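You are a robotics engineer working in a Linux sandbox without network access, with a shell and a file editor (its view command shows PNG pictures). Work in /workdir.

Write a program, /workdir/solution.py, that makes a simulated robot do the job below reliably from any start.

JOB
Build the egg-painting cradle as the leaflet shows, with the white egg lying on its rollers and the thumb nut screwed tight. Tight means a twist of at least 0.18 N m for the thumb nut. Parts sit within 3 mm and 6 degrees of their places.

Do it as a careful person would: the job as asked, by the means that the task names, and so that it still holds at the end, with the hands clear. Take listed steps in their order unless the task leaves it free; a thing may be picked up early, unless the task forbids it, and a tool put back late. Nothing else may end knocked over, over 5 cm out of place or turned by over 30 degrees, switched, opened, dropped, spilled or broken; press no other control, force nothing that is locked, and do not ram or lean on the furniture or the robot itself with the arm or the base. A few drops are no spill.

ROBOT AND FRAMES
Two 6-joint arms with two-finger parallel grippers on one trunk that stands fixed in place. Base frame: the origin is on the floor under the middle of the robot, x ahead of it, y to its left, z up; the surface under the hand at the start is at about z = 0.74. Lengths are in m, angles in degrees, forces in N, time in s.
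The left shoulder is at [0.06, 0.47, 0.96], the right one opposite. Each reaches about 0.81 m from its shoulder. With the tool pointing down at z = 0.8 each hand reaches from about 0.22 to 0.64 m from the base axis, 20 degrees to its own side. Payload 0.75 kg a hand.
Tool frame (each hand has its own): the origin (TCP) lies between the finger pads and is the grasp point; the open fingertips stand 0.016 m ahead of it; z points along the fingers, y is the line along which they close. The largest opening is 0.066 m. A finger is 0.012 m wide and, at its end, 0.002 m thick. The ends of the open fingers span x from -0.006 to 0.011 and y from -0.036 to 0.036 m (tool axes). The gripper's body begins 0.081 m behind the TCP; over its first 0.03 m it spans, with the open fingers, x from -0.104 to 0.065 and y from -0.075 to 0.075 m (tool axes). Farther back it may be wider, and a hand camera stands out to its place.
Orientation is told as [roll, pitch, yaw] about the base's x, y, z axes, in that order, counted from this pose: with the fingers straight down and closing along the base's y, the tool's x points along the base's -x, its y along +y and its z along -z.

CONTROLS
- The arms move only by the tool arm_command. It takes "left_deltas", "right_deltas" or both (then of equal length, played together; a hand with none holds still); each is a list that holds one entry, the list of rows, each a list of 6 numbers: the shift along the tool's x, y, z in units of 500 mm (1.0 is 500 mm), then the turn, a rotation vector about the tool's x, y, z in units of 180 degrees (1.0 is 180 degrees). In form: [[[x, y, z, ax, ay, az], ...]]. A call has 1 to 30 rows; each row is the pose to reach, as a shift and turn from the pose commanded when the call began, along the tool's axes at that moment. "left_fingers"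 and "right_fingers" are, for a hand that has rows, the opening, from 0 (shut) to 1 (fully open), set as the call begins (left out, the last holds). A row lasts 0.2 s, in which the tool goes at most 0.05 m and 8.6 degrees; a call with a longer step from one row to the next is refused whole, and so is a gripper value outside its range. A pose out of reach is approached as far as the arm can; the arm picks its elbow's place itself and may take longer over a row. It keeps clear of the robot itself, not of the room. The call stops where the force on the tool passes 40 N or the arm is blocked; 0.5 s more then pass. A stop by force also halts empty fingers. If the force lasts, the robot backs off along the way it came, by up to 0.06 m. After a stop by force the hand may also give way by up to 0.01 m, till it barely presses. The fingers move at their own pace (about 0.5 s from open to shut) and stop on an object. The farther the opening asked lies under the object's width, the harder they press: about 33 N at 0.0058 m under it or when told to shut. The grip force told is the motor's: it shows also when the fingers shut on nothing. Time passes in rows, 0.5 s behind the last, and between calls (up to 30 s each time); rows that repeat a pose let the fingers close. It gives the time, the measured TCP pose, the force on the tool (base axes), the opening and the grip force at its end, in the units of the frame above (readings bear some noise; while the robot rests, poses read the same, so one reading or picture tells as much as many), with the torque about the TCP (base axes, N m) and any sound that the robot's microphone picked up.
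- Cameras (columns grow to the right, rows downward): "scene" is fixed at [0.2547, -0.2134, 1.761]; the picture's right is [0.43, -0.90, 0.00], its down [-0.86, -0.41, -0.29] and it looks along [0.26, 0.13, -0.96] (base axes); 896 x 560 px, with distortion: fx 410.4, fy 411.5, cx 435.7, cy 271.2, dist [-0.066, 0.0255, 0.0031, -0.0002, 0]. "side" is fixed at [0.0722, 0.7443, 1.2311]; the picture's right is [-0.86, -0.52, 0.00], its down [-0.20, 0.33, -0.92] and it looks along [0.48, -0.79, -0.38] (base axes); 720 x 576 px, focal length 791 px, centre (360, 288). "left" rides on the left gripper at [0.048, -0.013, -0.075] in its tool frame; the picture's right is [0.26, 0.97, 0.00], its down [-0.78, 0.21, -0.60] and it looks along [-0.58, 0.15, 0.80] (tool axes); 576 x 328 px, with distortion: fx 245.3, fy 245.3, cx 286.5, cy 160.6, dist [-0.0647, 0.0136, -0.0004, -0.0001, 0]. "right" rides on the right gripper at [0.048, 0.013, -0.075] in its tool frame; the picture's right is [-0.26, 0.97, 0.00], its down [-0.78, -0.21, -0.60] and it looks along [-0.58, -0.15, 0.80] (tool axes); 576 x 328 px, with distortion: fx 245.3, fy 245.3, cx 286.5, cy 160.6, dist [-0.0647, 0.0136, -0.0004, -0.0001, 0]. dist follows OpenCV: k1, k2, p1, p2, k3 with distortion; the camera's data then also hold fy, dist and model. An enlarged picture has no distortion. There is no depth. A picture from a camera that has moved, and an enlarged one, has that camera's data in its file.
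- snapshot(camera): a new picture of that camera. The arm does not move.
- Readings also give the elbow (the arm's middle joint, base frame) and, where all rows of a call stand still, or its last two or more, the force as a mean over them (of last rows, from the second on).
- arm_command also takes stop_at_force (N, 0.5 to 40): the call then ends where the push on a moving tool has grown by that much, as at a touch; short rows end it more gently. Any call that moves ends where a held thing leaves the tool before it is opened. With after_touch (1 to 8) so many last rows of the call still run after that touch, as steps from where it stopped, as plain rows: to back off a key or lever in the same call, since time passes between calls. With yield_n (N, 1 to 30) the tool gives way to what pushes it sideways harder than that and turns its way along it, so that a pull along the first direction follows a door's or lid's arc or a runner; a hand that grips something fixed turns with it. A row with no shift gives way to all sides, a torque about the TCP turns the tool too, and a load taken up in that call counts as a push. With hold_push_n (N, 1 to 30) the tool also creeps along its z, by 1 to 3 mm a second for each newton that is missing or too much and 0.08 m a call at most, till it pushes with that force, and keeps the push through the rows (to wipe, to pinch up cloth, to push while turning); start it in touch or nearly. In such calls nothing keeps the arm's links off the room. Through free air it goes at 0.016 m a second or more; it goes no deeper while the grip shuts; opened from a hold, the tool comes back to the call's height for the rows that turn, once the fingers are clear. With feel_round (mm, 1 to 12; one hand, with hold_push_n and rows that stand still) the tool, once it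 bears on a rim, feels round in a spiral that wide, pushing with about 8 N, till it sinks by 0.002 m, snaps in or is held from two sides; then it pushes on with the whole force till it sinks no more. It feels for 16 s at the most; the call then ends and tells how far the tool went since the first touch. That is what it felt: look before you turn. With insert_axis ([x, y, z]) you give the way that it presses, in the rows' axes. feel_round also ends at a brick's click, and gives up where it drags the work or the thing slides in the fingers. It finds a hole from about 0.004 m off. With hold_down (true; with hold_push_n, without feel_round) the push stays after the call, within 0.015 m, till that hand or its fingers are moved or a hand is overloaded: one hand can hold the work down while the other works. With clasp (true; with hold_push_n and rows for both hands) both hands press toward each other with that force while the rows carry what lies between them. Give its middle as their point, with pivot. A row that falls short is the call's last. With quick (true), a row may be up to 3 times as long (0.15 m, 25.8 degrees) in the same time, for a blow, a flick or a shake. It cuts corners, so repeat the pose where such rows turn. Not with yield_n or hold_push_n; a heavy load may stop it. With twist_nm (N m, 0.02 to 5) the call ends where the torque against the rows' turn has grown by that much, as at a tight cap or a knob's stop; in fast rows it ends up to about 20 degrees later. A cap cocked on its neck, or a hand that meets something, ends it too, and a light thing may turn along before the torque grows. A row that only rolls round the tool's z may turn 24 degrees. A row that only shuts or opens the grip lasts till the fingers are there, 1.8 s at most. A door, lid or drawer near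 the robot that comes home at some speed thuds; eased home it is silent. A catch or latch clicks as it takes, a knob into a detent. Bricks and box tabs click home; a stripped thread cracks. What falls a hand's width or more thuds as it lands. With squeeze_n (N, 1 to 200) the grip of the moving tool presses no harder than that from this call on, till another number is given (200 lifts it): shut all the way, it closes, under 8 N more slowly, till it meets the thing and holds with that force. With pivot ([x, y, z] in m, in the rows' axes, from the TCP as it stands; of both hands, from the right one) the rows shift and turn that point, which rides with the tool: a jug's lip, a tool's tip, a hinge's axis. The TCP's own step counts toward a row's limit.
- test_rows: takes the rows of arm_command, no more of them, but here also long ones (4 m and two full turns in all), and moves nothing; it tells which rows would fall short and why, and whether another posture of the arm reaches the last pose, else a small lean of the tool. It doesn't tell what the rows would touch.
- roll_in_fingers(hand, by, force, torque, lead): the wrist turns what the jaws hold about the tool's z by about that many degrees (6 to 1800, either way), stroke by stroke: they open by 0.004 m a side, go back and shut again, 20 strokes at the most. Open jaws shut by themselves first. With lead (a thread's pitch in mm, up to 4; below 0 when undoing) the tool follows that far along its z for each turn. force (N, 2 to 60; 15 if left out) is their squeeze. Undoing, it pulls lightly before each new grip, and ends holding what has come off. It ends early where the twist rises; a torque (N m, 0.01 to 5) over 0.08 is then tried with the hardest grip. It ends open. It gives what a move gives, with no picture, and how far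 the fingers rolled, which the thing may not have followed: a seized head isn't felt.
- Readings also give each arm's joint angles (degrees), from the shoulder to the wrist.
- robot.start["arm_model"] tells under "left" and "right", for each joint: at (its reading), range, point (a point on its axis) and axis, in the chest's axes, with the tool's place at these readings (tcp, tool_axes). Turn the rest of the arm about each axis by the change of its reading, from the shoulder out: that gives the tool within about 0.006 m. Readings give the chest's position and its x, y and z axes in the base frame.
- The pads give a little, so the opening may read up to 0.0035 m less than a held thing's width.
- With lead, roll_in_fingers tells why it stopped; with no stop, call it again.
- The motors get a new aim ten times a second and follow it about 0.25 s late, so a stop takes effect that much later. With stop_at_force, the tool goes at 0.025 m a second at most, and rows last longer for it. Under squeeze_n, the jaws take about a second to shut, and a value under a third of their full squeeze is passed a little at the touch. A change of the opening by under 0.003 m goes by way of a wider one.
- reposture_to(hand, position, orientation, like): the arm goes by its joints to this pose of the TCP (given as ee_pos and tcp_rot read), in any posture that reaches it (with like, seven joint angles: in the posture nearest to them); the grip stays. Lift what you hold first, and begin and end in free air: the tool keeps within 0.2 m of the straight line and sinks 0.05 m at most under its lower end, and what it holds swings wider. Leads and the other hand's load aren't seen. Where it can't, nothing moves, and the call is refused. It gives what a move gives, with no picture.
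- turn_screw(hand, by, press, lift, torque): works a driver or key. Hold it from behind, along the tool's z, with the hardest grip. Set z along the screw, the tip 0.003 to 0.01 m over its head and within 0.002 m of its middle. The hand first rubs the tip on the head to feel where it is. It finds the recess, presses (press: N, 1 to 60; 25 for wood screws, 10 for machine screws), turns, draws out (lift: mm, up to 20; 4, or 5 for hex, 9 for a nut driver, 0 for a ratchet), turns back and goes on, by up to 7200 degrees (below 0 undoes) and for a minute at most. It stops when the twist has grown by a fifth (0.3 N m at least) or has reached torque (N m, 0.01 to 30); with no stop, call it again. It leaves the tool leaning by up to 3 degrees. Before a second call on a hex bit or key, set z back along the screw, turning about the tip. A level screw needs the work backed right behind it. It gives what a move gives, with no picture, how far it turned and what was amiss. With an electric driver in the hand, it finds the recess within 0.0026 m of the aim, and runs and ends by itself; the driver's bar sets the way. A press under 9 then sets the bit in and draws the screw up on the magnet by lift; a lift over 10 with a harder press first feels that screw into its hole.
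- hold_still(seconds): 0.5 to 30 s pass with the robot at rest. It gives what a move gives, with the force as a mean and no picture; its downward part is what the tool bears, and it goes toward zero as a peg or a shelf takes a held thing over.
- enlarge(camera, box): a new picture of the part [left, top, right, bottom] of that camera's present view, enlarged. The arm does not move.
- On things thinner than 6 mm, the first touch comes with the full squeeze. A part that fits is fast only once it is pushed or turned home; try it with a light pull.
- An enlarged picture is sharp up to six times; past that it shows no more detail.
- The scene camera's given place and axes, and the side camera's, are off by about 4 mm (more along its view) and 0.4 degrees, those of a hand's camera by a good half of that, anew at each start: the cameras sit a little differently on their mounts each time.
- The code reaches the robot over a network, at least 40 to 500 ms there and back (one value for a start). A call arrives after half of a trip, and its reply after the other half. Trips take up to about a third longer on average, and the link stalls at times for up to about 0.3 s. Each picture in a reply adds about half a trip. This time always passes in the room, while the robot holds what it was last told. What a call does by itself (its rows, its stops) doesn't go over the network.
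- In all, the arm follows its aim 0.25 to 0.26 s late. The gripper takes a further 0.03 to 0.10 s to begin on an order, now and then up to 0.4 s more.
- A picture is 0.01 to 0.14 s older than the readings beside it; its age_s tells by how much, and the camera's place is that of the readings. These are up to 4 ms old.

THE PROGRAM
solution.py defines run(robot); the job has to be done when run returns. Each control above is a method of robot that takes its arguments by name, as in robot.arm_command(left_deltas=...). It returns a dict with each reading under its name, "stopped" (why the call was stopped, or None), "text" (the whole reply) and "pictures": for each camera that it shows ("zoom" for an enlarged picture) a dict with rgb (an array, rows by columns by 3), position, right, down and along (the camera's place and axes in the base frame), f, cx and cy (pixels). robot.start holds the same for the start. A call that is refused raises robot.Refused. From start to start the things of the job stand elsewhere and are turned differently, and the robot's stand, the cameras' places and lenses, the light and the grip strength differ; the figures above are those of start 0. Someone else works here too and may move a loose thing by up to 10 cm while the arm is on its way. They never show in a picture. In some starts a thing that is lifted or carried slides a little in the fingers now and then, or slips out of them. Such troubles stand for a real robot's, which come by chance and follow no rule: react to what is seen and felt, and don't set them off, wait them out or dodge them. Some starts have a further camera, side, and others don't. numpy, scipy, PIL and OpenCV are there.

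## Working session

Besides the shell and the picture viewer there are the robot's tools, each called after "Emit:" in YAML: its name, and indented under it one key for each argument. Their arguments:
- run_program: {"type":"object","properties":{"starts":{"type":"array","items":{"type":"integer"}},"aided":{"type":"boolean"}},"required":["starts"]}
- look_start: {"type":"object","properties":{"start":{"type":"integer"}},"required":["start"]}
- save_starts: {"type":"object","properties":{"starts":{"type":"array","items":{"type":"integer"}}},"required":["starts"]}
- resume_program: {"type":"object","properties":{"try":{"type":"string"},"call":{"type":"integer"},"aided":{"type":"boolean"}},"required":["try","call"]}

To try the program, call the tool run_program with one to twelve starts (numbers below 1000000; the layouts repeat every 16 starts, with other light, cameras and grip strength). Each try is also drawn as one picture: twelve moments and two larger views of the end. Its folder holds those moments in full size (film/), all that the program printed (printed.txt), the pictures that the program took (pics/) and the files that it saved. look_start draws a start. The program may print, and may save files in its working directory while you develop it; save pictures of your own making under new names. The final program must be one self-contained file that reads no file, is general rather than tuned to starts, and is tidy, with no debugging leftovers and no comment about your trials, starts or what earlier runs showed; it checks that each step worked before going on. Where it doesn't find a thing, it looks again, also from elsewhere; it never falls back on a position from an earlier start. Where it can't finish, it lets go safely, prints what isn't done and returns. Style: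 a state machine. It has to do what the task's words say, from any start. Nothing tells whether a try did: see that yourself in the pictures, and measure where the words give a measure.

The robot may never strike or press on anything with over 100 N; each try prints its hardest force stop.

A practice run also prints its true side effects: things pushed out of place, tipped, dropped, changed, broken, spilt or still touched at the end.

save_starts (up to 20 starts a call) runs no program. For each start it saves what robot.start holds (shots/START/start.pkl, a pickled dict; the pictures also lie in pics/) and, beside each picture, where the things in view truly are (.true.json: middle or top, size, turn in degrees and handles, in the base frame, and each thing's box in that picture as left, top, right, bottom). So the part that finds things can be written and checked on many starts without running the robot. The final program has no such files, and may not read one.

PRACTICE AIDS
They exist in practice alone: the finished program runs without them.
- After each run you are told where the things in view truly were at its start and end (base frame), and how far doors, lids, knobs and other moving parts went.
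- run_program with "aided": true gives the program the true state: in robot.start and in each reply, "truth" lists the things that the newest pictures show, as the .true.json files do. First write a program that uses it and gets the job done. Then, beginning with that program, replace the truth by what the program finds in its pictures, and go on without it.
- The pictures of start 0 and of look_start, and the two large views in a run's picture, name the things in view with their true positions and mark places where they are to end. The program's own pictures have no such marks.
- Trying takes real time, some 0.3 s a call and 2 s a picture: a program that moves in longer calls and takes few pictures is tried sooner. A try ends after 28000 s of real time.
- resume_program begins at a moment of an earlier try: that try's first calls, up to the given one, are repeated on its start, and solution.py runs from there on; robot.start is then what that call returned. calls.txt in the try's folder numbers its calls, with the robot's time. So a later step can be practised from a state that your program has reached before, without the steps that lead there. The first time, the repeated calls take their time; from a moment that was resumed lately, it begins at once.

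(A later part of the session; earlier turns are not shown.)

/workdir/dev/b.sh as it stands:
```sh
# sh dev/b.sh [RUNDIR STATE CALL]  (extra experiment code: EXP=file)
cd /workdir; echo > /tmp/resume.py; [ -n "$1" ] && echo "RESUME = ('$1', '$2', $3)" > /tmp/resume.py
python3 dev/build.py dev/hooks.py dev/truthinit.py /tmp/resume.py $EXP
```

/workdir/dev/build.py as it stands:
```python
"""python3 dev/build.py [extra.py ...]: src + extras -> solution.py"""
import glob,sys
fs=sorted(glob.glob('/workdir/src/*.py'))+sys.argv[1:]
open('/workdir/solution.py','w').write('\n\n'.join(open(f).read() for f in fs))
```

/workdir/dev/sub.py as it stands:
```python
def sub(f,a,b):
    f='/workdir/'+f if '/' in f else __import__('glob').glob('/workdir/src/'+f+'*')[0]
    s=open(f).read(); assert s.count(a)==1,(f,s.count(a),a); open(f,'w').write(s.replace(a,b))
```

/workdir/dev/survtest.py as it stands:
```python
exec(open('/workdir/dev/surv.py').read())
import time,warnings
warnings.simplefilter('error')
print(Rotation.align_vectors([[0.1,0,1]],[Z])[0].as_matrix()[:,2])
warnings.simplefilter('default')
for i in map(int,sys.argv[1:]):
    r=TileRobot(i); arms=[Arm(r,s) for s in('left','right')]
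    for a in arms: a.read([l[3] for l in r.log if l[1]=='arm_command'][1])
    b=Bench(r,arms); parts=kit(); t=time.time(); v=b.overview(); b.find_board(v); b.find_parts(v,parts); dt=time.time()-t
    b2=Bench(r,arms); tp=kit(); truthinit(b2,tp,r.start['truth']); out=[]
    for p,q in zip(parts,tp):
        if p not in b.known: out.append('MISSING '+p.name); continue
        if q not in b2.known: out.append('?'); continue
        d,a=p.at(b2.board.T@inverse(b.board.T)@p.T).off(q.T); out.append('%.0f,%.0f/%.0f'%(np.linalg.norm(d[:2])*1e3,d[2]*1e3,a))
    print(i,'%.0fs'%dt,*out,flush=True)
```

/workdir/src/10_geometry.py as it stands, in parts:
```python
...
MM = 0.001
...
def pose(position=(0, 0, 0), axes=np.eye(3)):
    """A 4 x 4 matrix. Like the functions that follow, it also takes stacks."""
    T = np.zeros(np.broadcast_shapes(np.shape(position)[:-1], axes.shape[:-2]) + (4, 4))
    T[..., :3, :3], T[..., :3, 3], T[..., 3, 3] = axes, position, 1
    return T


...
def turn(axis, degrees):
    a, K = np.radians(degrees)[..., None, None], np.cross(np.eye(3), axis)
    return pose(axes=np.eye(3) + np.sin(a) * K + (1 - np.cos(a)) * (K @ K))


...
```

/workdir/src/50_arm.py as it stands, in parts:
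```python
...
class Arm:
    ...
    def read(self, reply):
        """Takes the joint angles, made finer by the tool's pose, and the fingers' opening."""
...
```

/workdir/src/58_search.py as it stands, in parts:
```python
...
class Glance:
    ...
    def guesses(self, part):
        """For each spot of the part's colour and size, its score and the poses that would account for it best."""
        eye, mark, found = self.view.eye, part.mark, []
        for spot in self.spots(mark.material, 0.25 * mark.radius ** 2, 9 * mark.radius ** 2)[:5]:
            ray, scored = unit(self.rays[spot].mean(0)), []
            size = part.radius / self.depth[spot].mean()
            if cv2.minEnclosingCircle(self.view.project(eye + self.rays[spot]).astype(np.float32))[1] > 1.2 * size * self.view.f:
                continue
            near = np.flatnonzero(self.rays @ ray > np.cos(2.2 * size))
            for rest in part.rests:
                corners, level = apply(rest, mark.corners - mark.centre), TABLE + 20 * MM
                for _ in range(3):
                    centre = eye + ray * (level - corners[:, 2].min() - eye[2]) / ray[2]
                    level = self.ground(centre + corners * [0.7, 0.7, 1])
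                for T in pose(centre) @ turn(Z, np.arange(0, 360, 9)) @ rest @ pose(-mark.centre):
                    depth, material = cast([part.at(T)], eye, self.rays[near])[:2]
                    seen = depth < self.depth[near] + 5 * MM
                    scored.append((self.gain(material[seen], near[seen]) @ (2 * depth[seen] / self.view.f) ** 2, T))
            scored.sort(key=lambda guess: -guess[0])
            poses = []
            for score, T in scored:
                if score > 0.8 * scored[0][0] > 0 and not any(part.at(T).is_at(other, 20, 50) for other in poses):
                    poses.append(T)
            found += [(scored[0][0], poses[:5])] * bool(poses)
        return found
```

```bash
cd /workdir && python3 - <<'E'
exec(open('/workdir/dev/sub.py').read())
sub('58', """        eye, mark, found = self.view.eye, part.mark, []
""", """        eye, mark, found = self.view.eye, part.mark, []
        turns = turn(Z, np.arange(0, 360, min(np.degrees(6 * MM / np.linalg.norm(part.cloud - mark.centre, axis=1).max()), 15)))
""")
sub('58', "pose(centre) @ turn(Z, np.arange(0, 360, 9)) @ rest", "pose(centre) @ turns @ rest")
E
sh dev/b.sh; export OPENBLAS_NUM_THREADS=1; (timeout 570 python3 dev/sim.py 12 > /tmp/sim12.txt 2>&1 & timeout 570 python3 dev/survtest.py 17 18 19 20 21 22 23 25 26 27 28 31 ; wait); tail -5 /tmp/sim12.txt
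```

```text
[0.1 0.  1. ]
17 12s 0,0/1 0,0/1 1,-1/0 0,-1/1 0,2/3 1,4/2 1,-4/1
18 11s 0,-0/1 0,-0/1 1,1/1 3,-6/1 0,1/1 1,0/1 2,-0/178
19 11s 0,0/1 0,-0/1 3,-5/1 0,0/0 0,1/2 0,0/1 1,1/179
20 12s 1,-1/0 1,-1/1 1,-5/0 1,-0/0 1,1/177 0,5/48 1,-0/180
21 11s 2,-7/0 1,-1/1 0,0/0 1,-0/1 0,1/0 0,1/1 1,0/179
22 13s 0,-0/1 0,-0/1 2,-5/1 1,-5/0 1,2/0 0,-0/1 0,-0/179
23 12s 0,-0/1 0,-1/1 1,0/1 1,3/4 3,2/175 1,-0/2 2,-7/1
25 13s 0,-0/0 0,-0/0 2,-5/0 1,1/5 1,1/0 0,1/1 1,1/177
26 12s 0,-0/1 0,-0/1 2,-5/1 1,2/5 0,1/1 0,1/1 0,0/179
27 13s 0,-0/0 0,0/0 0,0/0 1,-0/0 2,1/177 0,0/1 1,-0/179
28 11s 0,0/0 0,-0/0 1,0/0 1,-0/1 0,0/1 1,-0/0 1,0/179
31 13s 0,0/0 0,0/0 2,-3/9 1,-1/1 0,0/3 0,-0/1 2,0/180
Done: the cradle is built and its nut took 0.25 N m.
[([-0.0, 0.0, 0.0], 0), ([-0.0, -0.0, 0.0], 0), ([0.0, 0.0, 0.0], 0), ([-0.0, 0.0, 0.0], 0), ([0.0, 0.0, 0.0], 0), ([0.0, 0.0, 0.0], 0), ([0.0, 0.0, -6.0], 0)]<string>:7: ResourceWarning: unclosed file <_io.BufferedReader name='/workdir/runs/018_start17/start.pkl'>
ResourceWarning: Enable tracemalloc to get the object allocation traceback
<string>:5: ResourceWarning: unclosed file <_io.TextIOWrapper name='/workdir/runs/018_start17/pics/004_zoom.json' mode='r' encoding='UTF-8'>
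ResourceWarning: Enable tracemalloc to get the object allocation traceback
<string>:5: ResourceWarning: unclosed file <_io.TextIOWrapper name='/workdir/runs/018_start17/pics/005_zoom.json' mode='r' encoding='UTF-8'>
ResourceWarning: Enable tracemalloc to get the object allocation traceback
<string>:5: ResourceWarning: unclosed file <_io.TextIOWrapper name='/workdir/runs/018_start17/pics/006_zoom.json' mode='r' encoding='UTF-8'>
ResourceWarning: Enable tracemalloc to get the object allocation traceback
<string>:5: ResourceWarning: unclosed file <_io.TextIOWrapper name='/workdir/runs/018_start17/pics/007_zoom.json' mode='r' encoding='UTF-8'>
ResourceWarning: Enable tracemalloc to get the object allocation traceback
<string>:5: ResourceWarning: unclosed file <_io.TextIOWrapper name='/workdir/runs/018_start17/pics/008_zoom.json' mode='r' encoding='UTF-8'>
ResourceWarning: Enable tracemalloc to get the object allocation traceback
<string>:5: ResourceWarning: unclosed file <_io.TextIOWrapper name='/workdir/runs/018_start17/pics/009_zoom.json' mode='r' encoding='UTF-8'>
ResourceWarning: Enable tracemalloc to get the object allocation traceback
<string>:5: ResourceWarning: unclosed file <_io.TextIOWrapper name='/workdir/runs/018_start17/pics/010_zoom.json' mode='r' encoding='UTF-8'>
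ResourceWarning: Enable tracemalloc to get the object allocation traceback
<string>:5: ResourceWarning: unclosed file <_io.TextIOWrapper name='/workdir/runs/018_start17/pics/011_zoom.json' mode='r' encoding='UTF-8'>
ResourceWarning: Enable tracemalloc to get the object allocation traceback
<string>:5: ResourceWarning: unclosed file <_io.TextIOWrapper name='/workdir/runs/018_start17/pics/014_zoom.json' mode='r' encoding='UTF-8'>
ResourceWarning: Enable tracemalloc to get the object allocation traceback
<string>:5: ResourceWarning: unclosed file <_io.TextIOWrapper name='/workdir/runs/018_start17/pics/017_zoom.json' mode='r' encoding='UTF-8'>
ResourceWarning: Enable tracemalloc to get the object allocation traceback
<string>:9: ResourceWarning: unclosed file <_io.BufferedReader name='/workdir/runs/018_start17/log.pkl'>
ResourceWarning: Enable tracemalloc to get the object allocation traceback
<string>:10: ResourceWarning: unclosed file <_io.BufferedReader name='/workdir/runs/018_start17/snap.pkl'>
ResourceWarning: Enable tracemalloc to get the object allocation traceback
<string>:7: ResourceWarning: unclosed file <_io.BufferedReader name='/workdir/runs/018_start18/start.pkl'>
ResourceWarning: Enable tracemalloc to get the object allocation traceback
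<string>:5: ResourceWarning: unclosed file <_io.TextIOWrapper name='/workdir/runs/018_start18/pics/004_zoom.json' mode='r' encoding='UTF-8'>
ResourceWarning: Enable tracemalloc to get the object allocation traceback
<string>:5: ResourceWarning: unclosed file <_io.TextIOWrapper name='/workdir/runs/018_start18/pics/005_zoom.json' mode='r' encoding='UTF-8'>
ResourceWarning: Enable tracemalloc to get the object allocation traceback
<string>:5: ResourceWarning: unclosed file <_io.TextIOWrapper name='/workdir/runs/018_start18/pics/006_zoom.json' mode='r' encoding='UTF-8'>
ResourceWarning: Enable tracemalloc to get the object allocation traceback
<string>:5: ResourceWarning: unclosed file <_io.TextIOWrapper name='/workdir/runs/018_start18/pics/007_zoom.json' mode='r' encoding='UTF-8'>
ResourceWarning: Enable tracemalloc to get the object allocation traceback
<string>:5: ResourceWarning: unclosed file <_io.TextIOWrapper name='/workdir/runs/018_start18/pics/008_zoom.json' mode='r' encoding='UTF-8'>
ResourceWarning: Enable tracemalloc to get the object allocation traceback
<string>:5: ResourceWarning: unclosed file <_io.TextIOWrapper name='/workdir/runs/018_start18/pics/009_zoom.json' mode='r' encoding='UTF-8'>
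ResourceWarning: Enable tracemalloc to get the object allocation traceback
<string>:5: ResourceWarning: unclosed file <_io.TextIOWrapper name='/workdir/runs/018_start18/pics/010_zoom.json' mode='r' encoding='UTF-8'>
ResourceWarning: Enable tracemalloc to get the object allocation traceback
<string>:5: ResourceWarning: unclosed file <_io.TextIOWrapper name='/workdir/runs/018_start18/pics/011_zoom.json' mode='r' encoding='UTF-8'>
ResourceWarning: Enable tracemalloc to get the object allocation traceback
<string>:5: ResourceWarning: unclosed file <_io.TextIOWrapper name='/workdir/runs/018_start18/pics/014_zoom.json' mode='r' encoding='UTF-8'>
ResourceWarning: Enable tracemalloc to get the object allocation traceback
<string>:5: ResourceWarning: unclosed file <_io.TextIOWrapper name='/workdir/runs/018_start18/pics/017_zoom.json' mode='r' encoding='UTF-8'>
ResourceWarning: Enable tracemalloc to get the object allocation traceback
<string>:9: ResourceWarning: unclosed file <_io.BufferedReader name='/workdir/runs/018_start18/log.pkl'>
ResourceWarning: Enable tracemalloc to get the object allocation traceback
<string>:10: ResourceWarning: unclosed file <_io.BufferedReader name='/workdir/runs/018_start18/snap.pkl'>
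ResourceWarning: Enable tracemalloc to get the object allocation traceback
<string>:7: ResourceWarning: unclosed file <_io.BufferedReader name='/workdir/runs/018_start19/start.pkl'>
ResourceWarning: Enable tracemalloc to get the object allocation traceback
<string>:5: ResourceWarning: unclosed file <_io.TextIOWrapper name='/workdir/runs/018_start19/pics/004_zoom.json' mode='r' encoding='UTF-8'>
ResourceWarning: Enable tracemalloc to get the object allocation traceback
<string>:5: ResourceWarning: unclosed file <_io.TextIOWrapper name='/workdir/runs/018_start19/pics/005_zoom.json' mode='r' encoding='UTF-8'>
ResourceWarning: Enable tracemalloc to get the object allocation traceback
<string>:5: ResourceWarning: unclosed file <_io.TextIOWrapper name='/workdir/runs/018_start19/pics/006_zoom.json' mode='r' encoding='UTF-8'>
ResourceWarning: Enable tracemalloc to get the object allocation traceback
<string>:5: ResourceWarning: unclosed file <_io.TextIOWrapper name='/workdir/runs/018_start19/pics/007_zoom.json' mode='r' encoding='UTF-8'>
ResourceWarning: Enable tracemalloc to get the object allocation traceback
<string>:5: ResourceWarning: unclosed file <_io.TextIOWrapper name='/workdir/runs/018_start19/pics/008_zoom.json' mode='r' encoding='UTF-8'>
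ResourceWarning: Enable tracemalloc to get the object allocation traceback
<string>:5: ResourceWarning: unclosed file <_io.TextIOWrapper name='/workdir/runs/018_start19/pics/009_zoom.json' mode='r' encoding='UTF-8'>
ResourceWarning: Enable tracemalloc to get the object allocation traceback
<string>:5: ResourceWarning: unclosed file <_io.TextIOWrapper name='/workdir/runs/018_start19/pics/010_zoom.json' mode='r' encoding='UTF-8'>
ResourceWarning: Enable tracemalloc to get the object allocation traceback
<string>:5: ResourceWarning: unclosed file <_io.TextIOWrapper name='/workdir/runs/018_start19/pics/011_zoom.json' mode='r' encoding='UTF-8'>
ResourceWarning: Enable tracemalloc to get the object allocation traceback
<string>:5: ResourceWarning: unclosed file <_io.TextIOWrapper name='/workdir/runs/018_start19/pics/015_zoom.json' mode='r' encoding='UTF-8'>
ResourceWarning: Enable tracemalloc to get the object allocation traceback
<string>:5: ResourceWarning: unclosed file <_io.TextIOWrapper name='/workdir/runs/018_start19/pics/018_zoom.json' mode='r' encoding='UTF-8'>
ResourceWarning: Enable tracemalloc to get the object allocation traceback
<string>:9: ResourceWarning: unclosed file <_io.BufferedReader name='/workdir/runs/018_start19/log.pkl'>
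ResourceWarning: Enable tracemalloc to get the object allocation traceback
<string>:10: ResourceWarning: unclosed file <_io.BufferedReader name='/workdir/runs/018_start19/snap.pkl'>
ResourceWarning: Enable tracemalloc to get the object allocation traceback
<string>:7: ResourceWarning: unclosed file <_io.BufferedReader name='/workdir/runs/018_start20/start.pkl'>
ResourceWarning: Enable tracemalloc to get the object allocation traceback
<string>:5: ResourceWarning: unclosed file <_io.TextIOWrapper name='/workdir/runs/018_start20/pics/004_zoom.json' mode='r' encoding='UTF-8'>
ResourceWarning: Enable tracemalloc to get the object allocation traceback
<string>:5: ResourceWarning: unclosed file <_io.TextIOWrapper name='/workdir/runs/018_start20/pics/005_zoom.json' mode='r' encoding='UTF-8'>
ResourceWarning: Enable tracemalloc to get the object allocation traceback
<string>:5: ResourceWarning: unclosed file <_io.TextIOWrapper name='/workdir/runs/018_start20/pics/006_zoom.json' mode='r' encoding='UTF-8'>
ResourceWarning: Enable tracemalloc to get the object allocation traceback
<string>:5: ResourceWarning: unclosed file <_io.TextIOWrapper name='/workdir/runs/018_start20/pics/007_zoom.json' mode='r' encoding='UTF-8'>
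ResourceWarning: Enable tracemalloc to get the object allocation traceback
<string>:5: ResourceWarning: unclosed file <_io.TextIOWrapper name='/workdir/runs/018_start20/pics/008_zoom.json' mode='r' encoding='UTF-8'>
ResourceWarning: Enable tracemalloc to get the object allocation traceback
<string>:5: ResourceWarning: unclosed file <_io.TextIOWrapper name='/workdir/runs/018_start20/pics/009_zoom.json' mode='r' encoding='UTF-8'>
ResourceWarning: Enable tracemalloc to get the object allocation traceback
<string>:5: ResourceWarning: unclosed file <_io.TextIOWrapper name='/workdir/runs/018_start20/pics/010_zoom.json' mode='r' encoding='UTF-8'>
ResourceWarning: Enable tracemalloc to get the object allocation traceback
<string>:5: ResourceWarning: unclosed file <_io.TextIOWrapper name='/workdir/runs/018_start20/pics/011_zoom.json' mode='r' encoding='UTF-8'>
ResourceWarning: Enable tracemalloc to get the object allocation traceback
<string>:5: ResourceWarning: unclosed file <_io.TextIOWrapper name='/workdir/runs/018_start20/pics/015_zoom.json' mode='r' encoding='UTF-8'>
ResourceWarning: Enable tracemalloc to get the object allocation traceback
<string>:5: ResourceWarning: unclosed file <_io.TextIOWrapper name='/workdir/runs/018_start20/pics/018_zoom.json' mode='r' encoding='UTF-8'>
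ResourceWarning: Enable tracemalloc to get the object allocation traceback
<string>:9: ResourceWarning: unclosed file <_io.BufferedReader name='/workdir/runs/018_start20/log.pkl'>
ResourceWarning: Enable tracemalloc to get the object allocation traceback
<string>:10: ResourceWarning: unclosed file <_io.BufferedReader name='/workdir/runs/018_start20/snap.pkl'>
ResourceWarning: Enable tracemalloc to get the object allocation traceback
<string>:7: ResourceWarning: unclosed file <_io.BufferedReader name='/workdir/runs/018_start21/start.pkl'>
ResourceWarning: Enable tracemalloc to get the object allocation traceback
<string>:5: ResourceWarning: unclosed file <_io.TextIOWrapper name='/workdir/runs/018_start21/pics/004_zoom.json' mode='r' encoding='UTF-8'>
ResourceWarning: Enable tracemalloc to get the object allocation traceback
<string>:5: ResourceWarning: unclosed file <_io.TextIOWrapper name='/workdir/runs/018_start21/pics/005_zoom.json' mode='r' encoding='UTF-8'>
ResourceWarning: Enable tracemalloc to get the object allocation traceback
<string>:5: ResourceWarning: unclosed file <_io.TextIOWrapper name='/workdir/runs/018_start21/pics/006_zoom.json' mode='r' encoding='UTF-8'>
ResourceWarning: Enable tracemalloc to get the object allocation traceback
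<string>:5: ResourceWarning: unclosed file <_io.TextIOWrapper name='/workdir/runs/018_start21/pics/007_zoom.json' mode='r' encoding='UTF-8'>
ResourceWarning: Enable tracemalloc to get the object allocation traceback
<string>:5: ResourceWarning: unclosed file <_io.TextIOWrapper name='/workdir/runs/018_start21/pics/009_zoom.json' mode='r' encoding='UTF-8'>
ResourceWarning: Enable tracemalloc to get the object allocation traceback
<string>:5: ResourceWarning: unclosed file <_io.TextIOWrapper name='/workdir/runs/018_start21/pics/010_zoom.json' mode='r' encoding='UTF-8'>
ResourceWarning: Enable tracemalloc to get the object allocation traceback
<string>:5: ResourceWarning: unclosed file <_io.TextIOWrapper name='/workdir/runs/018_start21/pics/011_zoom.json' mode='r' encoding='UTF-8'>
ResourceWarning: Enable tracemalloc to get the object allocation traceback
<string>:5: ResourceWarning: unclosed file <_io.TextIOWrapper name='/workdir/runs/018_start21/pics/012_zoom.json' mode='r' encoding='UTF-8'>
ResourceWarning: Enable tracemalloc to get the object allocation traceback
<string>:5: ResourceWarning: unclosed file <_io.TextIOWrapper name='/workdir/runs/018_start21/pics/015_zoom.json' mode='r' encoding='UTF-8'>
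ResourceWarning: Enable tracemalloc to get the object allocation traceback
<string>:5: ResourceWarning: unclosed file <_io.TextIOWrapper name='/workdir/runs/018_start21/pics/018_zoom.json' mode='r' encoding='UTF-8'>
ResourceWarning: Enable tracemalloc to get the object allocation traceback
<string>:9: ResourceWarning: unclosed file <_io.BufferedReader name='/workdir/runs/018_start21/log.pkl'>
ResourceWarning: Enable tracemalloc to get the object allocation traceback
<string>:10: ResourceWarning: unclosed file <_io.BufferedReader name='/workdir/runs/018_start21/snap.pkl'>
ResourceWarning: Enable tracemalloc to get the object allocation traceback
<string>:7: ResourceWarning: unclosed file <_io.BufferedReader name='/workdir/runs/018_start22/start.pkl'>
ResourceWarning: Enable tracemalloc to get the object allocation traceback
<string>:5: ResourceWarning: unclosed file <_io.TextIOWrapper name='/workdir/runs/018_start22/pics/004_zoom.json' mode='r' encoding='UTF-8'>
ResourceWarning: Enable tracemalloc to get the object allocation traceback
<string>:5: ResourceWarning: unclosed file <_io.TextIOWrapper name='/workdir/runs/018_start22/pics/005_zoom.json' mode='r' encoding='UTF-8'>
ResourceWarning: Enable tracemalloc to get the object allocation traceback
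<string>:5: ResourceWarning: unclosed file <_io.TextIOWrapper name='/workdir/runs/018_start22/pics/006_zoom.json' mode='r' encoding='UTF-8'>
ResourceWarning: Enable tracemalloc to get the object allocation traceback
<string>:5: ResourceWarning: unclosed file <_io.TextIOWrapper name='/workdir/runs/018_start22/pics/007_zoom.json' mode='r' encoding='UTF-8'>
ResourceWarning: Enable tracemalloc to get the object allocation traceback
< truncated lines 141-172 >
...llocation traceback
<string>:5: ResourceWarning: unclosed file <_io.TextIOWrapper name='/workdir/runs/018_start23/pics/011_zoom.json' mode='r' encoding='UTF-8'>
ResourceWarning: Enable tracemalloc to get the object allocation traceback
<string>:5: ResourceWarning: unclosed file <_io.TextIOWrapper name='/workdir/runs/018_start23/pics/014_zoom.json' mode='r' encoding='UTF-8'>
ResourceWarning: Enable tracemalloc to get the object allocation traceback
<string>:5: ResourceWarning: unclosed file <_io.TextIOWrapper name='/workdir/runs/018_start23/pics/017_zoom.json' mode='r' encoding='UTF-8'>
ResourceWarning: Enable tracemalloc to get the object allocation traceback
<string>:9: ResourceWarning: unclosed file <_io.BufferedReader name='/workdir/runs/018_start23/log.pkl'>
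ResourceWarning: Enable tracemalloc to get the object allocation traceback
<string>:10: ResourceWarning: unclosed file <_io.BufferedReader name='/workdir/runs/018_start23/snap.pkl'>
ResourceWarning: Enable tracemalloc to get the object allocation traceback
<string>:7: ResourceWarning: unclosed file <_io.BufferedReader name='/workdir/runs/018_start25/start.pkl'>
ResourceWarning: Enable tracemalloc to get the object allocation traceback
<string>:5: ResourceWarning: unclosed file <_io.TextIOWrapper name='/workdir/runs/018_start25/pics/004_zoom.json' mode='r' encoding='UTF-8'>
ResourceWarning: Enable tracemalloc to get the object allocation traceback
<string>:5: ResourceWarning: unclosed file <_io.TextIOWrapper name='/workdir/runs/018_start25/pics/005_zoom.json' mode='r' encoding='UTF-8'>
ResourceWarning: Enable tracemalloc to get the object allocation traceback
<string>:5: ResourceWarning: unclosed file <_io.TextIOWrapper name='/workdir/runs/018_start25/pics/006_zoom.json' mode='r' encoding='UTF-8'>
ResourceWarning: Enable tracemalloc to get the object allocation traceback
<string>:5: ResourceWarning: unclosed file <_io.TextIOWrapper name='/workdir/runs/018_start25/pics/007_zoom.json' mode='r' encoding='UTF-8'>
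ResourceWarning: Enable tracemalloc to get the object allocation traceback
<string>:5: ResourceWarning: unclosed file <_io.TextIOWrapper name='/workdir/runs/018_start25/pics/008_zoom.json' mode='r' encoding='UTF-8'>
ResourceWarning: Enable tracemalloc to get the object allocation traceback
<string>:5: ResourceWarning: unclosed file <_io.TextIOWrapper name='/workdir/runs/018_start25/pics/009_zoom.json' mode='r' encoding='UTF-8'>
ResourceWarning: Enable tracemalloc to get the object allocation traceback
<string>:5: ResourceWarning: unclosed file <_io.TextIOWrapper name='/workdir/runs/018_start25/pics/010_zoom.json' mode='r' encoding='UTF-8'>
ResourceWarning: Enable tracemalloc to get the object allocation traceback
<string>:5: ResourceWarning: unclosed file <_io.TextIOWrapper name='/workdir/runs/018_start25/pics/011_zoom.json' mode='r' encoding='UTF-8'>
ResourceWarning: Enable tracemalloc to get the object allocation traceback
<string>:5: ResourceWarning: unclosed file <_io.TextIOWrapper name='/workdir/runs/018_start25/pics/014_zoom.json' mode='r' encoding='UTF-8'>
ResourceWarning: Enable tracemalloc to get the object allocation traceback
<string>:5: ResourceWarning: unclosed file <_io.TextIOWrapper name='/workdir/runs/018_start25/pics/018_zoom.json' mode='r' encoding='UTF-8'>
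ResourceWarning: Enable tracemalloc to get the object allocation traceback
<string>:9: ResourceWarning: unclosed file <_io.BufferedReader name='/workdir/runs/018_start25/log.pkl'>
ResourceWarning: Enable tracemalloc to get the object allocation traceback
<string>:10: ResourceWarning: unclosed file <_io.BufferedReader name='/workdir/runs/018_start25/snap.pkl'>
ResourceWarning: Enable tracemalloc to get the object allocation traceback
<string>:7: ResourceWarning: unclosed file <_io.BufferedReader name='/workdir/runs/018_start26/start.pkl'>
ResourceWarning: Enable tracemalloc to get the object allocation traceback
<string>:5: ResourceWarning: unclosed file <_io.TextIOWrapper name='/workdir/runs/018_start26/pics/004_zoom.json' mode='r' encoding='UTF-8'>
ResourceWarning: Enable tracemalloc to get the object allocation traceback
<string>:5: ResourceWarning: unclosed file <_io.TextIOWrapper name='/workdir/runs/018_start26/pics/005_zoom.json' mode='r' encoding='UTF-8'>
ResourceWarning: Enable tracemalloc to get the object allocation traceback
<string>:5: ResourceWarning: unclosed file <_io.TextIOWrapper name='/workdir/runs/018_start26/pics/006_zoom.json' mode='r' encoding='UTF-8'>
ResourceWarning: Enable tracemalloc to get the object allocation traceback
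<string>:5: ResourceWarning: unclosed file <_io.TextIOWrapper name='/workdir/runs/018_start26/pics/007_zoom.json' mode='r' encoding='UTF-8'>
ResourceWarning: Enable tracemalloc to get the object allocation traceback
<string>:5: ResourceWarning: unclosed file <_io.TextIOWrapper name='/workdir/runs/018_start26/pics/008_zoom.json' mode='r' encoding='UTF-8'>
ResourceWarning: Enable tracemalloc to get the object allocation traceback
<string>:5: ResourceWarning: unclosed file <_io.TextIOWrapper name='/workdir/runs/018_start26/pics/009_zoom.json' mode='r' encoding='UTF-8'>
ResourceWarning: Enable tracemalloc to get the object allocation traceback
<string>:5: ResourceWarning: unclosed file <_io.TextIOWrapper name='/workdir/runs/018_start26/pics/010_zoom.json' mode='r' encoding='UTF-8'>
ResourceWarning: Enable tracemalloc to get the object allocation traceback
<string>:5: ResourceWarning: unclosed file <_io.TextIOWrapper name='/workdir/runs/018_start26/pics/011_zoom.json' mode='r' encoding='UTF-8'>
ResourceWarning: Enable tracemalloc to get the object allocation traceback
<string>:5: ResourceWarning: unclosed file <_io.TextIOWrapper name='/workdir/runs/018_start26/pics/016_zoom.json' mode='r' encoding='UTF-8'>
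ResourceWarning: Enable tracemalloc to get the object allocation traceback
<string>:5: ResourceWarning: unclosed file <_io.TextIOWrapper name='/workdir/runs/018_start26/pics/019_zoom.json' mode='r' encoding='UTF-8'>
ResourceWarning: Enable tracemalloc to get the object allocation traceback
<string>:9: ResourceWarning: unclosed file <_io.BufferedReader name='/workdir/runs/018_start26/log.pkl'>
ResourceWarning: Enable tracemalloc to get the object allocation traceback
<string>:10: ResourceWarning: unclosed file <_io.BufferedReader name='/workdir/runs/018_start26/snap.pkl'>
ResourceWarning: Enable tracemalloc to get the object allocation traceback
<string>:7: ResourceWarning: unclosed file <_io.BufferedReader name='/workdir/runs/018_start27/start.pkl'>
ResourceWarning: Enable tracemalloc to get the object allocation traceback
<string>:5: ResourceWarning: unclosed file <_io.TextIOWrapper name='/workdir/runs/018_start27/pics/004_zoom.json' mode='r' encoding='UTF-8'>
ResourceWarning: Enable tracemalloc to get the object allocation traceback
<string>:5: ResourceWarning: unclosed file <_io.TextIOWrapper name='/workdir/runs/018_start27/pics/005_zoom.json' mode='r' encoding='UTF-8'>
ResourceWarning: Enable tracemalloc to get the object allocation traceback
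<string>:5: ResourceWarning: unclosed file <_io.TextIOWrapper name='/workdir/runs/018_start27/pics/006_zoom.json' mode='r' encoding='UTF-8'>
ResourceWarning: Enable tracemalloc to get the object allocation traceback
<string>:5: ResourceWarning: unclosed file <_io.TextIOWrapper name='/workdir/runs/018_start27/pics/007_zoom.json' mode='r' encoding='UTF-8'>
ResourceWarning: Enable tracemalloc to get the object allocation traceback
<string>:5: ResourceWarning: unclosed file <_io.TextIOWrapper name='/workdir/runs/018_start27/pics/008_zoom.json' mode='r' encoding='UTF-8'>
ResourceWarning: Enable tracemalloc to get the object allocation traceback
<string>:5: ResourceWarning: unclosed file <_io.TextIOWrapper name='/workdir/runs/018_start27/pics/009_zoom.json' mode='r' encoding='UTF-8'>
ResourceWarning: Enable tracemalloc to get the object allocation traceback
<string>:5: ResourceWarning: unclosed file <_io.TextIOWrapper name='/workdir/runs/018_start27/pics/010_zoom.json' mode='r' encoding='UTF-8'>
ResourceWarning: Enable tracemalloc to get the object allocation traceback
<string>:5: ResourceWarning: unclosed file <_io.TextIOWrapper name='/workdir/runs/018_start27/pics/011_zoom.json' mode='r' encoding='UTF-8'>
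ResourceWarning: Enable tracemalloc to get the object allocation traceback
<string>:5: ResourceWarning: unclosed file <_io.TextIOWrapper name='/workdir/runs/018_start27/pics/014_zoom.json' mode='r' encoding='UTF-8'>
ResourceWarning: Enable tracemalloc to get the object allocation traceback
<string>:5: ResourceWarning: unclosed file <_io.TextIOWrapper name='/workdir/runs/018_start27/pics/017_zoom.json' mode='r' encoding='UTF-8'>
ResourceWarning: Enable tracemalloc to get the object allocation traceback
<string>:9: ResourceWarning: unclosed file <_io.BufferedReader name='/workdir/runs/018_start27/log.pkl'>
ResourceWarning: Enable tracemalloc to get the object allocation traceback
<string>:10: ResourceWarning: unclosed file <_io.BufferedReader name='/workdir/runs/018_start27/snap.pkl'>
ResourceWarning: Enable tracemalloc to get the object allocation traceback
<string>:7: ResourceWarning: unclosed file <_io.BufferedReader name='/workdir/runs/018_start28/start.pkl'>
ResourceWarning: Enable tracemalloc to get the object allocation traceback
<string>:5: ResourceWarning: unclosed file <_io.TextIOWrapper name='/workdir/runs/018_start28/pics/004_zoom.json' mode='r' encoding='UTF-8'>
ResourceWarning: Enable tracemalloc to get the object allocation traceback
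<string>:5: ResourceWarning: unclosed file <_io.TextIOWrapper name='/workdir/runs/018_start28/pics/005_zoom.json' mode='r' encoding='UTF-8'>
ResourceWarning: Enable tracemalloc to get the object allocation traceback
<string>:5: ResourceWarning: unclosed file <_io.TextIOWrapper name='/workdir/runs/018_start28/pics/006_zoom.json' mode='r' encoding='UTF-8'>
ResourceWarning: Enable tracemalloc to get the object allocation traceback
<string>:5: ResourceWarning: unclosed file <_io.TextIOWrapper name='/workdir/runs/018_start28/pics/007_zoom.json' mode='r' encoding='UTF-8'>
ResourceWarning: Enable tracemalloc to get the object allocation traceback
<string>:5: ResourceWarning: unclosed file <_io.TextIOWrapper name='/workdir/runs/018_start28/pics/008_zoom.json' mode='r' encoding='UTF-8'>
ResourceWarning: Enable tracemalloc to get the object allocation traceback
<string>:5: ResourceWarning: unclosed file <_io.TextIOWrapper name='/workdir/runs/018_start28/pics/009_zoom.json' mode='r' encoding='UTF-8'>
ResourceWarning: Enable tracemalloc to get the object allocation traceback
<string>:5: ResourceWarning: unclosed file <_io.TextIOWrapper name='/workdir/runs/018_start28/pics/010_zoom.json' mode='r' encoding='UTF-8'>
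ResourceWarning: Enable tracemalloc to get the object allocation traceback
<string>:5: ResourceWarning: unclosed file <_io.TextIOWrapper name='/workdir/runs/018_start28/pics/011_zoom.json' mode='r' encoding='UTF-8'>
ResourceWarning: Enable tracemalloc to get the object allocation traceback
<string>:5: ResourceWarning: unclosed file <_io.TextIOWrapper name='/workdir/runs/018_start28/pics/014_zoom.json' mode='r' encoding='UTF-8'>
ResourceWarning: Enable tracemalloc to get the object allocation traceback
<string>:5: ResourceWarning: unclosed file <_io.TextIOWrapper name='/workdir/runs/018_start28/pics/017_zoom.json' mode='r' encoding='UTF-8'>
ResourceWarning: Enable tracemalloc to get the object allocation traceback
<string>:9: ResourceWarning: unclosed file <_io.BufferedReader name='/workdir/runs/018_start28/log.pkl'>
ResourceWarning: Enable tracemalloc to get the object allocation traceback
<string>:10: ResourceWarning: unclosed file <_io.BufferedReader name='/workdir/runs/018_start28/snap.pkl'>
ResourceWarning: Enable tracemalloc to get the object allocation traceback
<string>:7: ResourceWarning: unclosed file <_io.BufferedReader name='/workdir/runs/018_start31/start.pkl'>
ResourceWarning: Enable tracemalloc to get the object allocation traceback
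<string>:5: ResourceWarning: unclosed file <_io.TextIOWrapper name='/workdir/runs/018_start31/pics/004_zoom.json' mode='r' encoding='UTF-8'>
ResourceWarning: Enable tracemalloc to get the object allocation traceback
<string>:5: ResourceWarning: unclosed file <_io.TextIOWrapper name='/workdir/runs/018_start31/pics/005_zoom.json' mode='r' encoding='UTF-8'>
ResourceWarning: Enable tracemalloc to get the object allocation traceback
<string>:5: ResourceWarning: unclosed file <_io.TextIOWrapper name='/workdir/runs/018_start31/pics/006_zoom.json' mode='r' encoding='UTF-8'>
ResourceWarning: Enable tracemalloc to get the object allocation traceback
<string>:5: ResourceWarning: unclosed file <_io.TextIOWrapper name='/workdir/runs/018_start31/pics/008_zoom.json' mode='r' encoding='UTF-8'>
ResourceWarning: Enable tracemalloc to get the object allocation traceback
<string>:5: ResourceWarning: unclosed file <_io.TextIOWrapper name='/workdir/runs/018_start31/pics/009_zoom.json' mode='r' encoding='UTF-8'>
ResourceWarning: Enable tracemalloc to get the object allocation traceback
<string>:5: ResourceWarning: unclosed file <_io.TextIOWrapper name='/workdir/runs/018_start31/pics/010_zoom.json' mode='r' encoding='UTF-8'>
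ResourceWarning: Enable tracemalloc to get the object allocation traceback
<string>:5: ResourceWarning: unclosed file <_io.TextIOWrapper name='/workdir/runs/018_start31/pics/011_zoom.json' mode='r' encoding='UTF-8'>
ResourceWarning: Enable tracemalloc to get the object allocation traceback
<string>:5: ResourceWarning: unclosed file <_io.TextIOWrapper name='/workdir/runs/018_start31/pics/012_zoom.json' mode='r' encoding='UTF-8'>
ResourceWarning: Enable tracemalloc to get the object allocation traceback
<string>:5: ResourceWarning: unclosed file <_io.TextIOWrapper name='/workdir/runs/018_start31/pics/015_zoom.json' mode='r' encoding='UTF-8'>
ResourceWarning: Enable tracemalloc to get the object allocation traceback
<string>:5: ResourceWarning: unclosed file <_io.TextIOWrapper name='/workdir/runs/018_start31/pics/018_zoom.json' mode='r' encoding='UTF-8'>
ResourceWarning: Enable tracemalloc to get the object allocation traceback
<string>:9: ResourceWarning: unclosed file <_io.BufferedReader name='/workdir/runs/018_start31/log.pkl'>
ResourceWarning: Enable tracemalloc to get the object allocation traceback
<string>:10: ResourceWarning: unclosed file <_io.BufferedReader name='/workdir/runs/018_start31/snap.pkl'>
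ResourceWarning: Enable tracemalloc to get the object allocation traceback
```

```bash
cd /workdir && sed -i '/simplefilter/d; /align_vectors/d' dev/survtest.py && sh dev/b.sh && grep -c "exp_drop\|def tweak" solution.py
```

```text
0
```

Emit:
run_program:
  starts: [81,84,86,90,92,93,94,95]

```text
start 81: the program ran to its end; ended at 1638 s after 894 calls; force stops 0; side effects: none; picture: runs/026_start81/film.png
truly, at the start (base frame, m): bearing plate middle [0.59, 0.245, 0.777], turned -90.0 degrees; bearing plate middle [0.59, 0.185, 0.777], turned -90.0 degrees; plain roller middle [0.539, -0.289, 0.751], turned 8.0 degrees; drive roller middle [0.395, -0.244, 0.751], turned -40.0 degrees; wooden egg middle [0.594, 0.356, 0.762], turned -59.0 degrees; pen guide middle [0.485, -0.13, 0.751], turned -90.0 degrees; thumb nut middle [0.358, 0.039, 0.747], turned -27.0 degrees; cradle base middle [0.533, 0.03, 0.815], turned -90.0 degrees; project board middle [0.54, 0.03, 0.754], turned -90.0 degrees
truly, at the end (base frame, m): bearing plate middle [0.53, 0.08, 0.784], turned -94.0 degrees; bearing plate middle [0.523, -0.019, 0.784], turned -94.0 degrees; plain roller middle [0.544, 0.029, 0.804], turned 86.0 degrees; drive roller middle [0.509, 0.025, 0.804], turned -94.0 degrees; wooden egg middle [0.526, 0.029, 0.83], turned -89.0 degrees; pen guide middle [0.563, 0.028, 0.871], turned -92.0 degrees; thumb nut middle [0.573, 0.027, 0.883], turned -81.0 degrees; egg-shaped soap middle [0.47, 0.69, 0.749], turned -170.0 degrees
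Done: the cradle is built and its nut took 0.36 N m.

start 84: the program ran to its end; ended at 1873 s after 943 calls; force stops 0; side effects: none; picture: runs/026_start84/film.png
truly, at the start (base frame, m): bearing plate middle [0.59, 0.245, 0.777], turned -90.0 degrees; bearing plate middle [0.59, 0.185, 0.777], turned -90.0 degrees; plain roller middle [0.625, -0.16, 0.763], turned -90.0 degrees; drive roller middle [0.527, -0.244, 0.757], turned 98.0 degrees; wooden egg middle [0.42, 0.337, 0.762], turned -44.0 degrees; pen guide middle [0.485, -0.13, 0.751], turned -90.0 degrees; thumb nut middle [0.425, -0.294, 0.747], turned 1.0 degrees; cradle base middle [0.533, 0.03, 0.815], turned -90.0 degrees; project board middle [0.54, 0.03, 0.754], turned -90.0 degrees
truly, at the end (base frame, m): bearing plate middle [0.546, 0.069, 0.784], turned -98.0 degrees; bearing plate middle [0.532, -0.031, 0.784], turned -98.0 degrees; plain roller middle [0.556, 0.016, 0.804], turned -98.0 degrees; drive roller middle [0.521, 0.014, 0.804], turned -98.0 degrees; wooden egg middle [0.539, 0.018, 0.83], turned -99.0 degrees; pen guide middle [0.576, 0.014, 0.871], turned -97.0 degrees; thumb nut middle [0.585, 0.012, 0.883], turned 75.0 degrees; egg-shaped soap middle [0.47, 0.69, 0.749], turned -170.0 degrees
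thumb nut: it isn't where it was
Done: the cradle is built and its nut took 0.36 N m.

start 86: the program ran to its end; ended at 1811 s after 971 calls; force stops 0; side effects: none; picture: runs/026_start86/film.png
truly, at the start (base frame, m): bearing plate middle [0.54, 0.145, 0.777], turned -90.0 degrees; bearing plate middle [0.54, 0.085, 0.777], turned -90.0 degrees; plain roller middle [0.575, -0.26, 0.763], turned -90.0 degrees; drive roller middle [0.523, -0.267, 0.763], turned -90.0 degrees; wooden egg middle [0.373, 0.042, 0.768], turned 85.0 degrees; pen guide middle [0.435, -0.23, 0.751], turned -90.0 degrees; thumb nut middle [0.402, -0.364, 0.747], turned 32.0 degrees; cradle base middle [0.483, -0.07, 0.815], turned -90.0 degrees; project board middle [0.49, -0.07, 0.754], turned -90.0 degrees; egg cradle leaflet middle [0.752, -0.029, 0.873], turned -87.0 degrees
truly, at the end (base frame, m): bearing plate middle [0.475, -0.023, 0.784], turned -91.0 degrees; bearing plate middle [0.474, -0.123, 0.784], turned -90.0 degrees; plain roller middle [0.492, -0.073, 0.804], turned 90.0 degrees; drive roller middle [0.457, -0.08, 0.804], turned -90.0 degrees; wooden egg middle [0.474, -0.073, 0.83], turned -91.0 degrees; pen guide middle [0.511, -0.073, 0.871], turned -91.0 degrees; thumb nut middle [0.521, -0.073, 0.883], turned -23.0 degrees; egg-shaped soap middle [0.42, 0.59, 0.749], turned -170.0 degrees
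plain roller: the right arm stopped: stopped in row 8 (right hand): the held thing left the tool; the commanded pose is now the measured one
drive roller: the right arm stopped: stopped in row 17 (right hand): the held thing left the tool; the commanded pose is now the measured one
drive roller: no hand can get at it
Done: the cradle is built and its nut took 0.34 N m.

start 90: the program ran to its end; ended at 1877 s after 979 calls; force stops 0; side effects: none; picture: runs/026_start90/film.png
truly, at the start (base frame, m): bearing plate middle [0.54, 0.245, 0.777], turned -90.0 degrees; bearing plate middle [0.54, 0.185, 0.777], turned -90.0 degrees; plain roller middle [0.575, -0.16, 0.763], turned -90.0 degrees; drive roller middle [0.469, -0.275, 0.753], turned 147.0 degrees; wooden egg middle [0.298, 0.094, 0.762], turned -8.0 degrees; pen guide middle [0.435, -0.13, 0.751], turned -90.0 degrees; thumb nut middle [0.316, -0.045, 0.747], turned 101.0 degrees; cradle base middle [0.482, 0.03, 0.815], turned -90.0 degrees; project board middle [0.49, 0.03, 0.754], turned -90.0 degrees
truly, at the end (base frame, m): bearing plate middle [0.52, 0.064, 0.784], turned -112.0 degrees; bearing plate middle [0.483, -0.028, 0.784], turned -112.0 degrees; plain roller middle [0.518, 0.012, 0.804], turned 68.0 degrees; drive roller middle [0.483, 0.018, 0.804], turned -112.0 degrees; wooden egg middle [0.502, 0.018, 0.83], turned -114.0 degrees; pen guide middle [0.536, 0.004, 0.871], turned -111.0 degrees; thumb nut middle [0.545, 0.0, 0.883], turned 131.0 degrees; egg-shaped soap middle [0.42, 0.69, 0.749], turned -170.0 degrees
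thumb nut: the left arm stopped: stopped in row 5 (left hand): the held thing left the tool; the commanded pose is now the measured one
thumb nut: the cradle isn't where it was
Done: the cradle is built and its nut took 0.33 N m.

start 92: the program ran to its end; ended at 2221 s after 1130 calls; force stops 0; side effects: none; picture: runs/026_start92/film.png
truly, at the start (base frame, m): bearing plate middle [0.64, 0.195, 0.777], turned -90.0 degrees; bearing plate middle [0.64, 0.135, 0.777], turned -90.0 degrees; plain roller middle [0.438, -0.253, 0.751], turned 169.0 degrees; drive roller middle [0.54, -0.35, 0.751], turned 20.0 degrees; wooden egg middle [0.318, 0.038, 0.762], turned -46.0 degrees; pen guide middle [0.535, -0.18, 0.751], turned -90.0 degrees; thumb nut middle [0.486, -0.128, 0.753], turned 135.0 degrees; egg-shaped soap middle [0.52, 0.64, 0.749], turned -170.0 degrees; cradle base middle [0.583, -0.02, 0.815], turned -90.0 degrees; project board middle [0.59, -0.02, 0.754], turned -90.0 degrees
truly, at the end (base frame, m): bearing plate middle [0.579, 0.028, 0.784], turned -87.0 degrees; bearing plate middle [0.583, -0.072, 0.784], turned 93.0 degrees; plain roller middle [0.598, -0.02, 0.804], turned -87.0 degrees; drive roller middle [0.564, -0.029, 0.804], turned -87.0 degrees; wooden egg middle [0.581, -0.021, 0.829], turned -87.0 degrees; pen guide middle [0.618, -0.02, 0.871], turned -87.0 degrees; thumb nut middle [0.628, -0.02, 0.883], turned -175.0 degrees; egg-shaped soap middle [0.52, 0.64, 0.749], turned -170.0 degrees
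drive roller: it isn't where it was
Done: the cradle is built and its nut took 0.37 N m.

start 93: the program ran to its end; ended at 1951 s after 1055 calls; force stops 0; side effects: none; picture: runs/026_start93/film.png
truly, at the start (base frame, m): bearing plate middle [0.59, 0.245, 0.777], turned -90.0 degrees; bearing plate middle [0.59, 0.185, 0.777], turned -90.0 degrees; plain roller middle [0.564, -0.278, 0.751], turned 99.0 degrees; drive roller middle [0.377, -0.035, 0.753], turned 4.0 degrees; wooden egg middle [0.669, 0.366, 0.762], turned -65.0 degrees; pen guide middle [0.485, -0.13, 0.751], turned -90.0 degrees; thumb nut middle [0.311, -0.093, 0.747], turned -55.0 degrees; cradle base middle [0.532, 0.03, 0.815], turned -90.0 degrees; project board middle [0.54, 0.03, 0.754], turned -90.0 degrees
truly, at the end (base frame, m): bearing plate middle [0.54, 0.078, 0.784], turned -96.0 degrees; bearing plate middle [0.529, -0.021, 0.784], turned -97.0 degrees; plain roller middle [0.552, 0.027, 0.804], turned 83.0 degrees; drive roller middle [0.517, 0.024, 0.804], turned -97.0 degrees; wooden egg middle [0.535, 0.028, 0.83], turned -96.0 degrees; pen guide middle [0.571, 0.024, 0.871], turned -95.0 degrees; thumb nut middle [0.581, 0.024, 0.883], turned -24.0 degrees; egg-shaped soap middle [0.47, 0.69, 0.749], turned -170.0 degrees
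pen guide: it isn't down in its place
Done: the cradle is built and its nut took 0.46 N m.

start 94: the program ran to its end; ended at 1700 s after 912 calls; force stops 0; side effects: none; picture: runs/026_start94/film.png
truly, at the start (base frame, m): bearing plate middle [0.54, 0.195, 0.777], turned -90.0 degrees; bearing plate middle [0.54, 0.135, 0.777], turned -90.0 degrees; plain roller middle [0.447, -0.298, 0.755], turned -81.0 degrees; drive roller middle [0.351, -0.085, 0.753], turned -64.0 degrees; wooden egg middle [0.593, 0.305, 0.762], turned 112.0 degrees; pen guide middle [0.435, -0.18, 0.751], turned -90.0 degrees; thumb nut middle [0.272, -0.023, 0.747], turned -48.0 degrees; cradle base middle [0.483, -0.02, 0.815], turned -90.0 degrees; egg-shaped soap middle [0.42, 0.64, 0.749], turned -170.0 degrees; project board middle [0.49, -0.02, 0.754], turned -90.0 degrees
truly, at the end (base frame, m): bearing plate middle [0.474, 0.022, 0.784], turned -87.0 degrees; bearing plate middle [0.479, -0.078, 0.784], turned -87.0 degrees; plain roller middle [0.494, -0.027, 0.804], turned 93.0 degrees; drive roller middle [0.459, -0.036, 0.804], turned -87.0 degrees; wooden egg middle [0.476, -0.028, 0.83], turned -89.0 degrees; pen guide middle [0.513, -0.026, 0.871], turned -87.0 degrees; thumb nut middle [0.523, -0.025, 0.883], turned -122.0 degrees; egg-shaped soap middle [0.42, 0.64, 0.749], turned -170.0 degrees
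Done: the cradle is built and its nut took 0.35 N m.

start 95: the program ran to its end; ended at 1727 s after 949 calls; force stops 3, the hardest at 40 N; side effects: none; picture: runs/026_start95/film.png
truly, at the start (base frame, m): bearing plate middle [0.59, 0.195, 0.777], turned -90.0 degrees; bearing plate middle [0.59, 0.135, 0.777], turned -90.0 degrees; plain roller middle [0.526, -0.301, 0.755], turned -57.0 degrees; drive roller middle [0.398, -0.15, 0.751], turned 89.0 degrees; wooden egg middle [0.363, 0.007, 0.762], turned 165.0 degrees; pen guide middle [0.485, -0.18, 0.751], turned -90.0 degrees; thumb nut middle [0.406, -0.289, 0.747], turned 97.0 degrees; egg-shaped soap middle [0.47, 0.64, 0.749], turned -170.0 degrees; cradle base middle [0.533, -0.02, 0.815], turned -90.0 degrees; project board middle [0.54, -0.02, 0.754], turned -90.0 degrees
truly, at the end (base frame, m): bearing plate middle [0.537, 0.021, 0.784], turned -73.0 degrees; bearing plate middle [0.566, -0.075, 0.784], turned 107.0 degrees; plain roller middle [0.568, -0.022, 0.804], turned -73.0 degrees; drive roller middle [0.537, -0.038, 0.804], turned -73.0 degrees; wooden egg middle [0.551, -0.026, 0.83], turned -72.0 degrees; pen guide middle [0.587, -0.016, 0.871], turned -73.0 degrees; thumb nut middle [0.597, -0.013, 0.883], turned 146.0 degrees; egg-shaped soap middle [0.47, 0.64, 0.749], turned -170.0 degrees
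thumb nut: the right arm stopped: stopped in row 6 (right hand): the force on the tool passed its limit at 40 N (the readings are from after the stop); the commanded pose is now the measured one
thumb nut: the right arm stopped: stopped in row 5 (right hand): the force on the tool passed its limit at 40 N (the readings are from after the stop); the commanded pose is now the measured one
thumb nut: the left arm stopped: stopped in row 1 (right hand): the force on the tool passed its limit at 40 N (the readings are from after the stop); the commanded pose is now the measured one
Done: the cradle is built and its nut took 0.38 N m.
```

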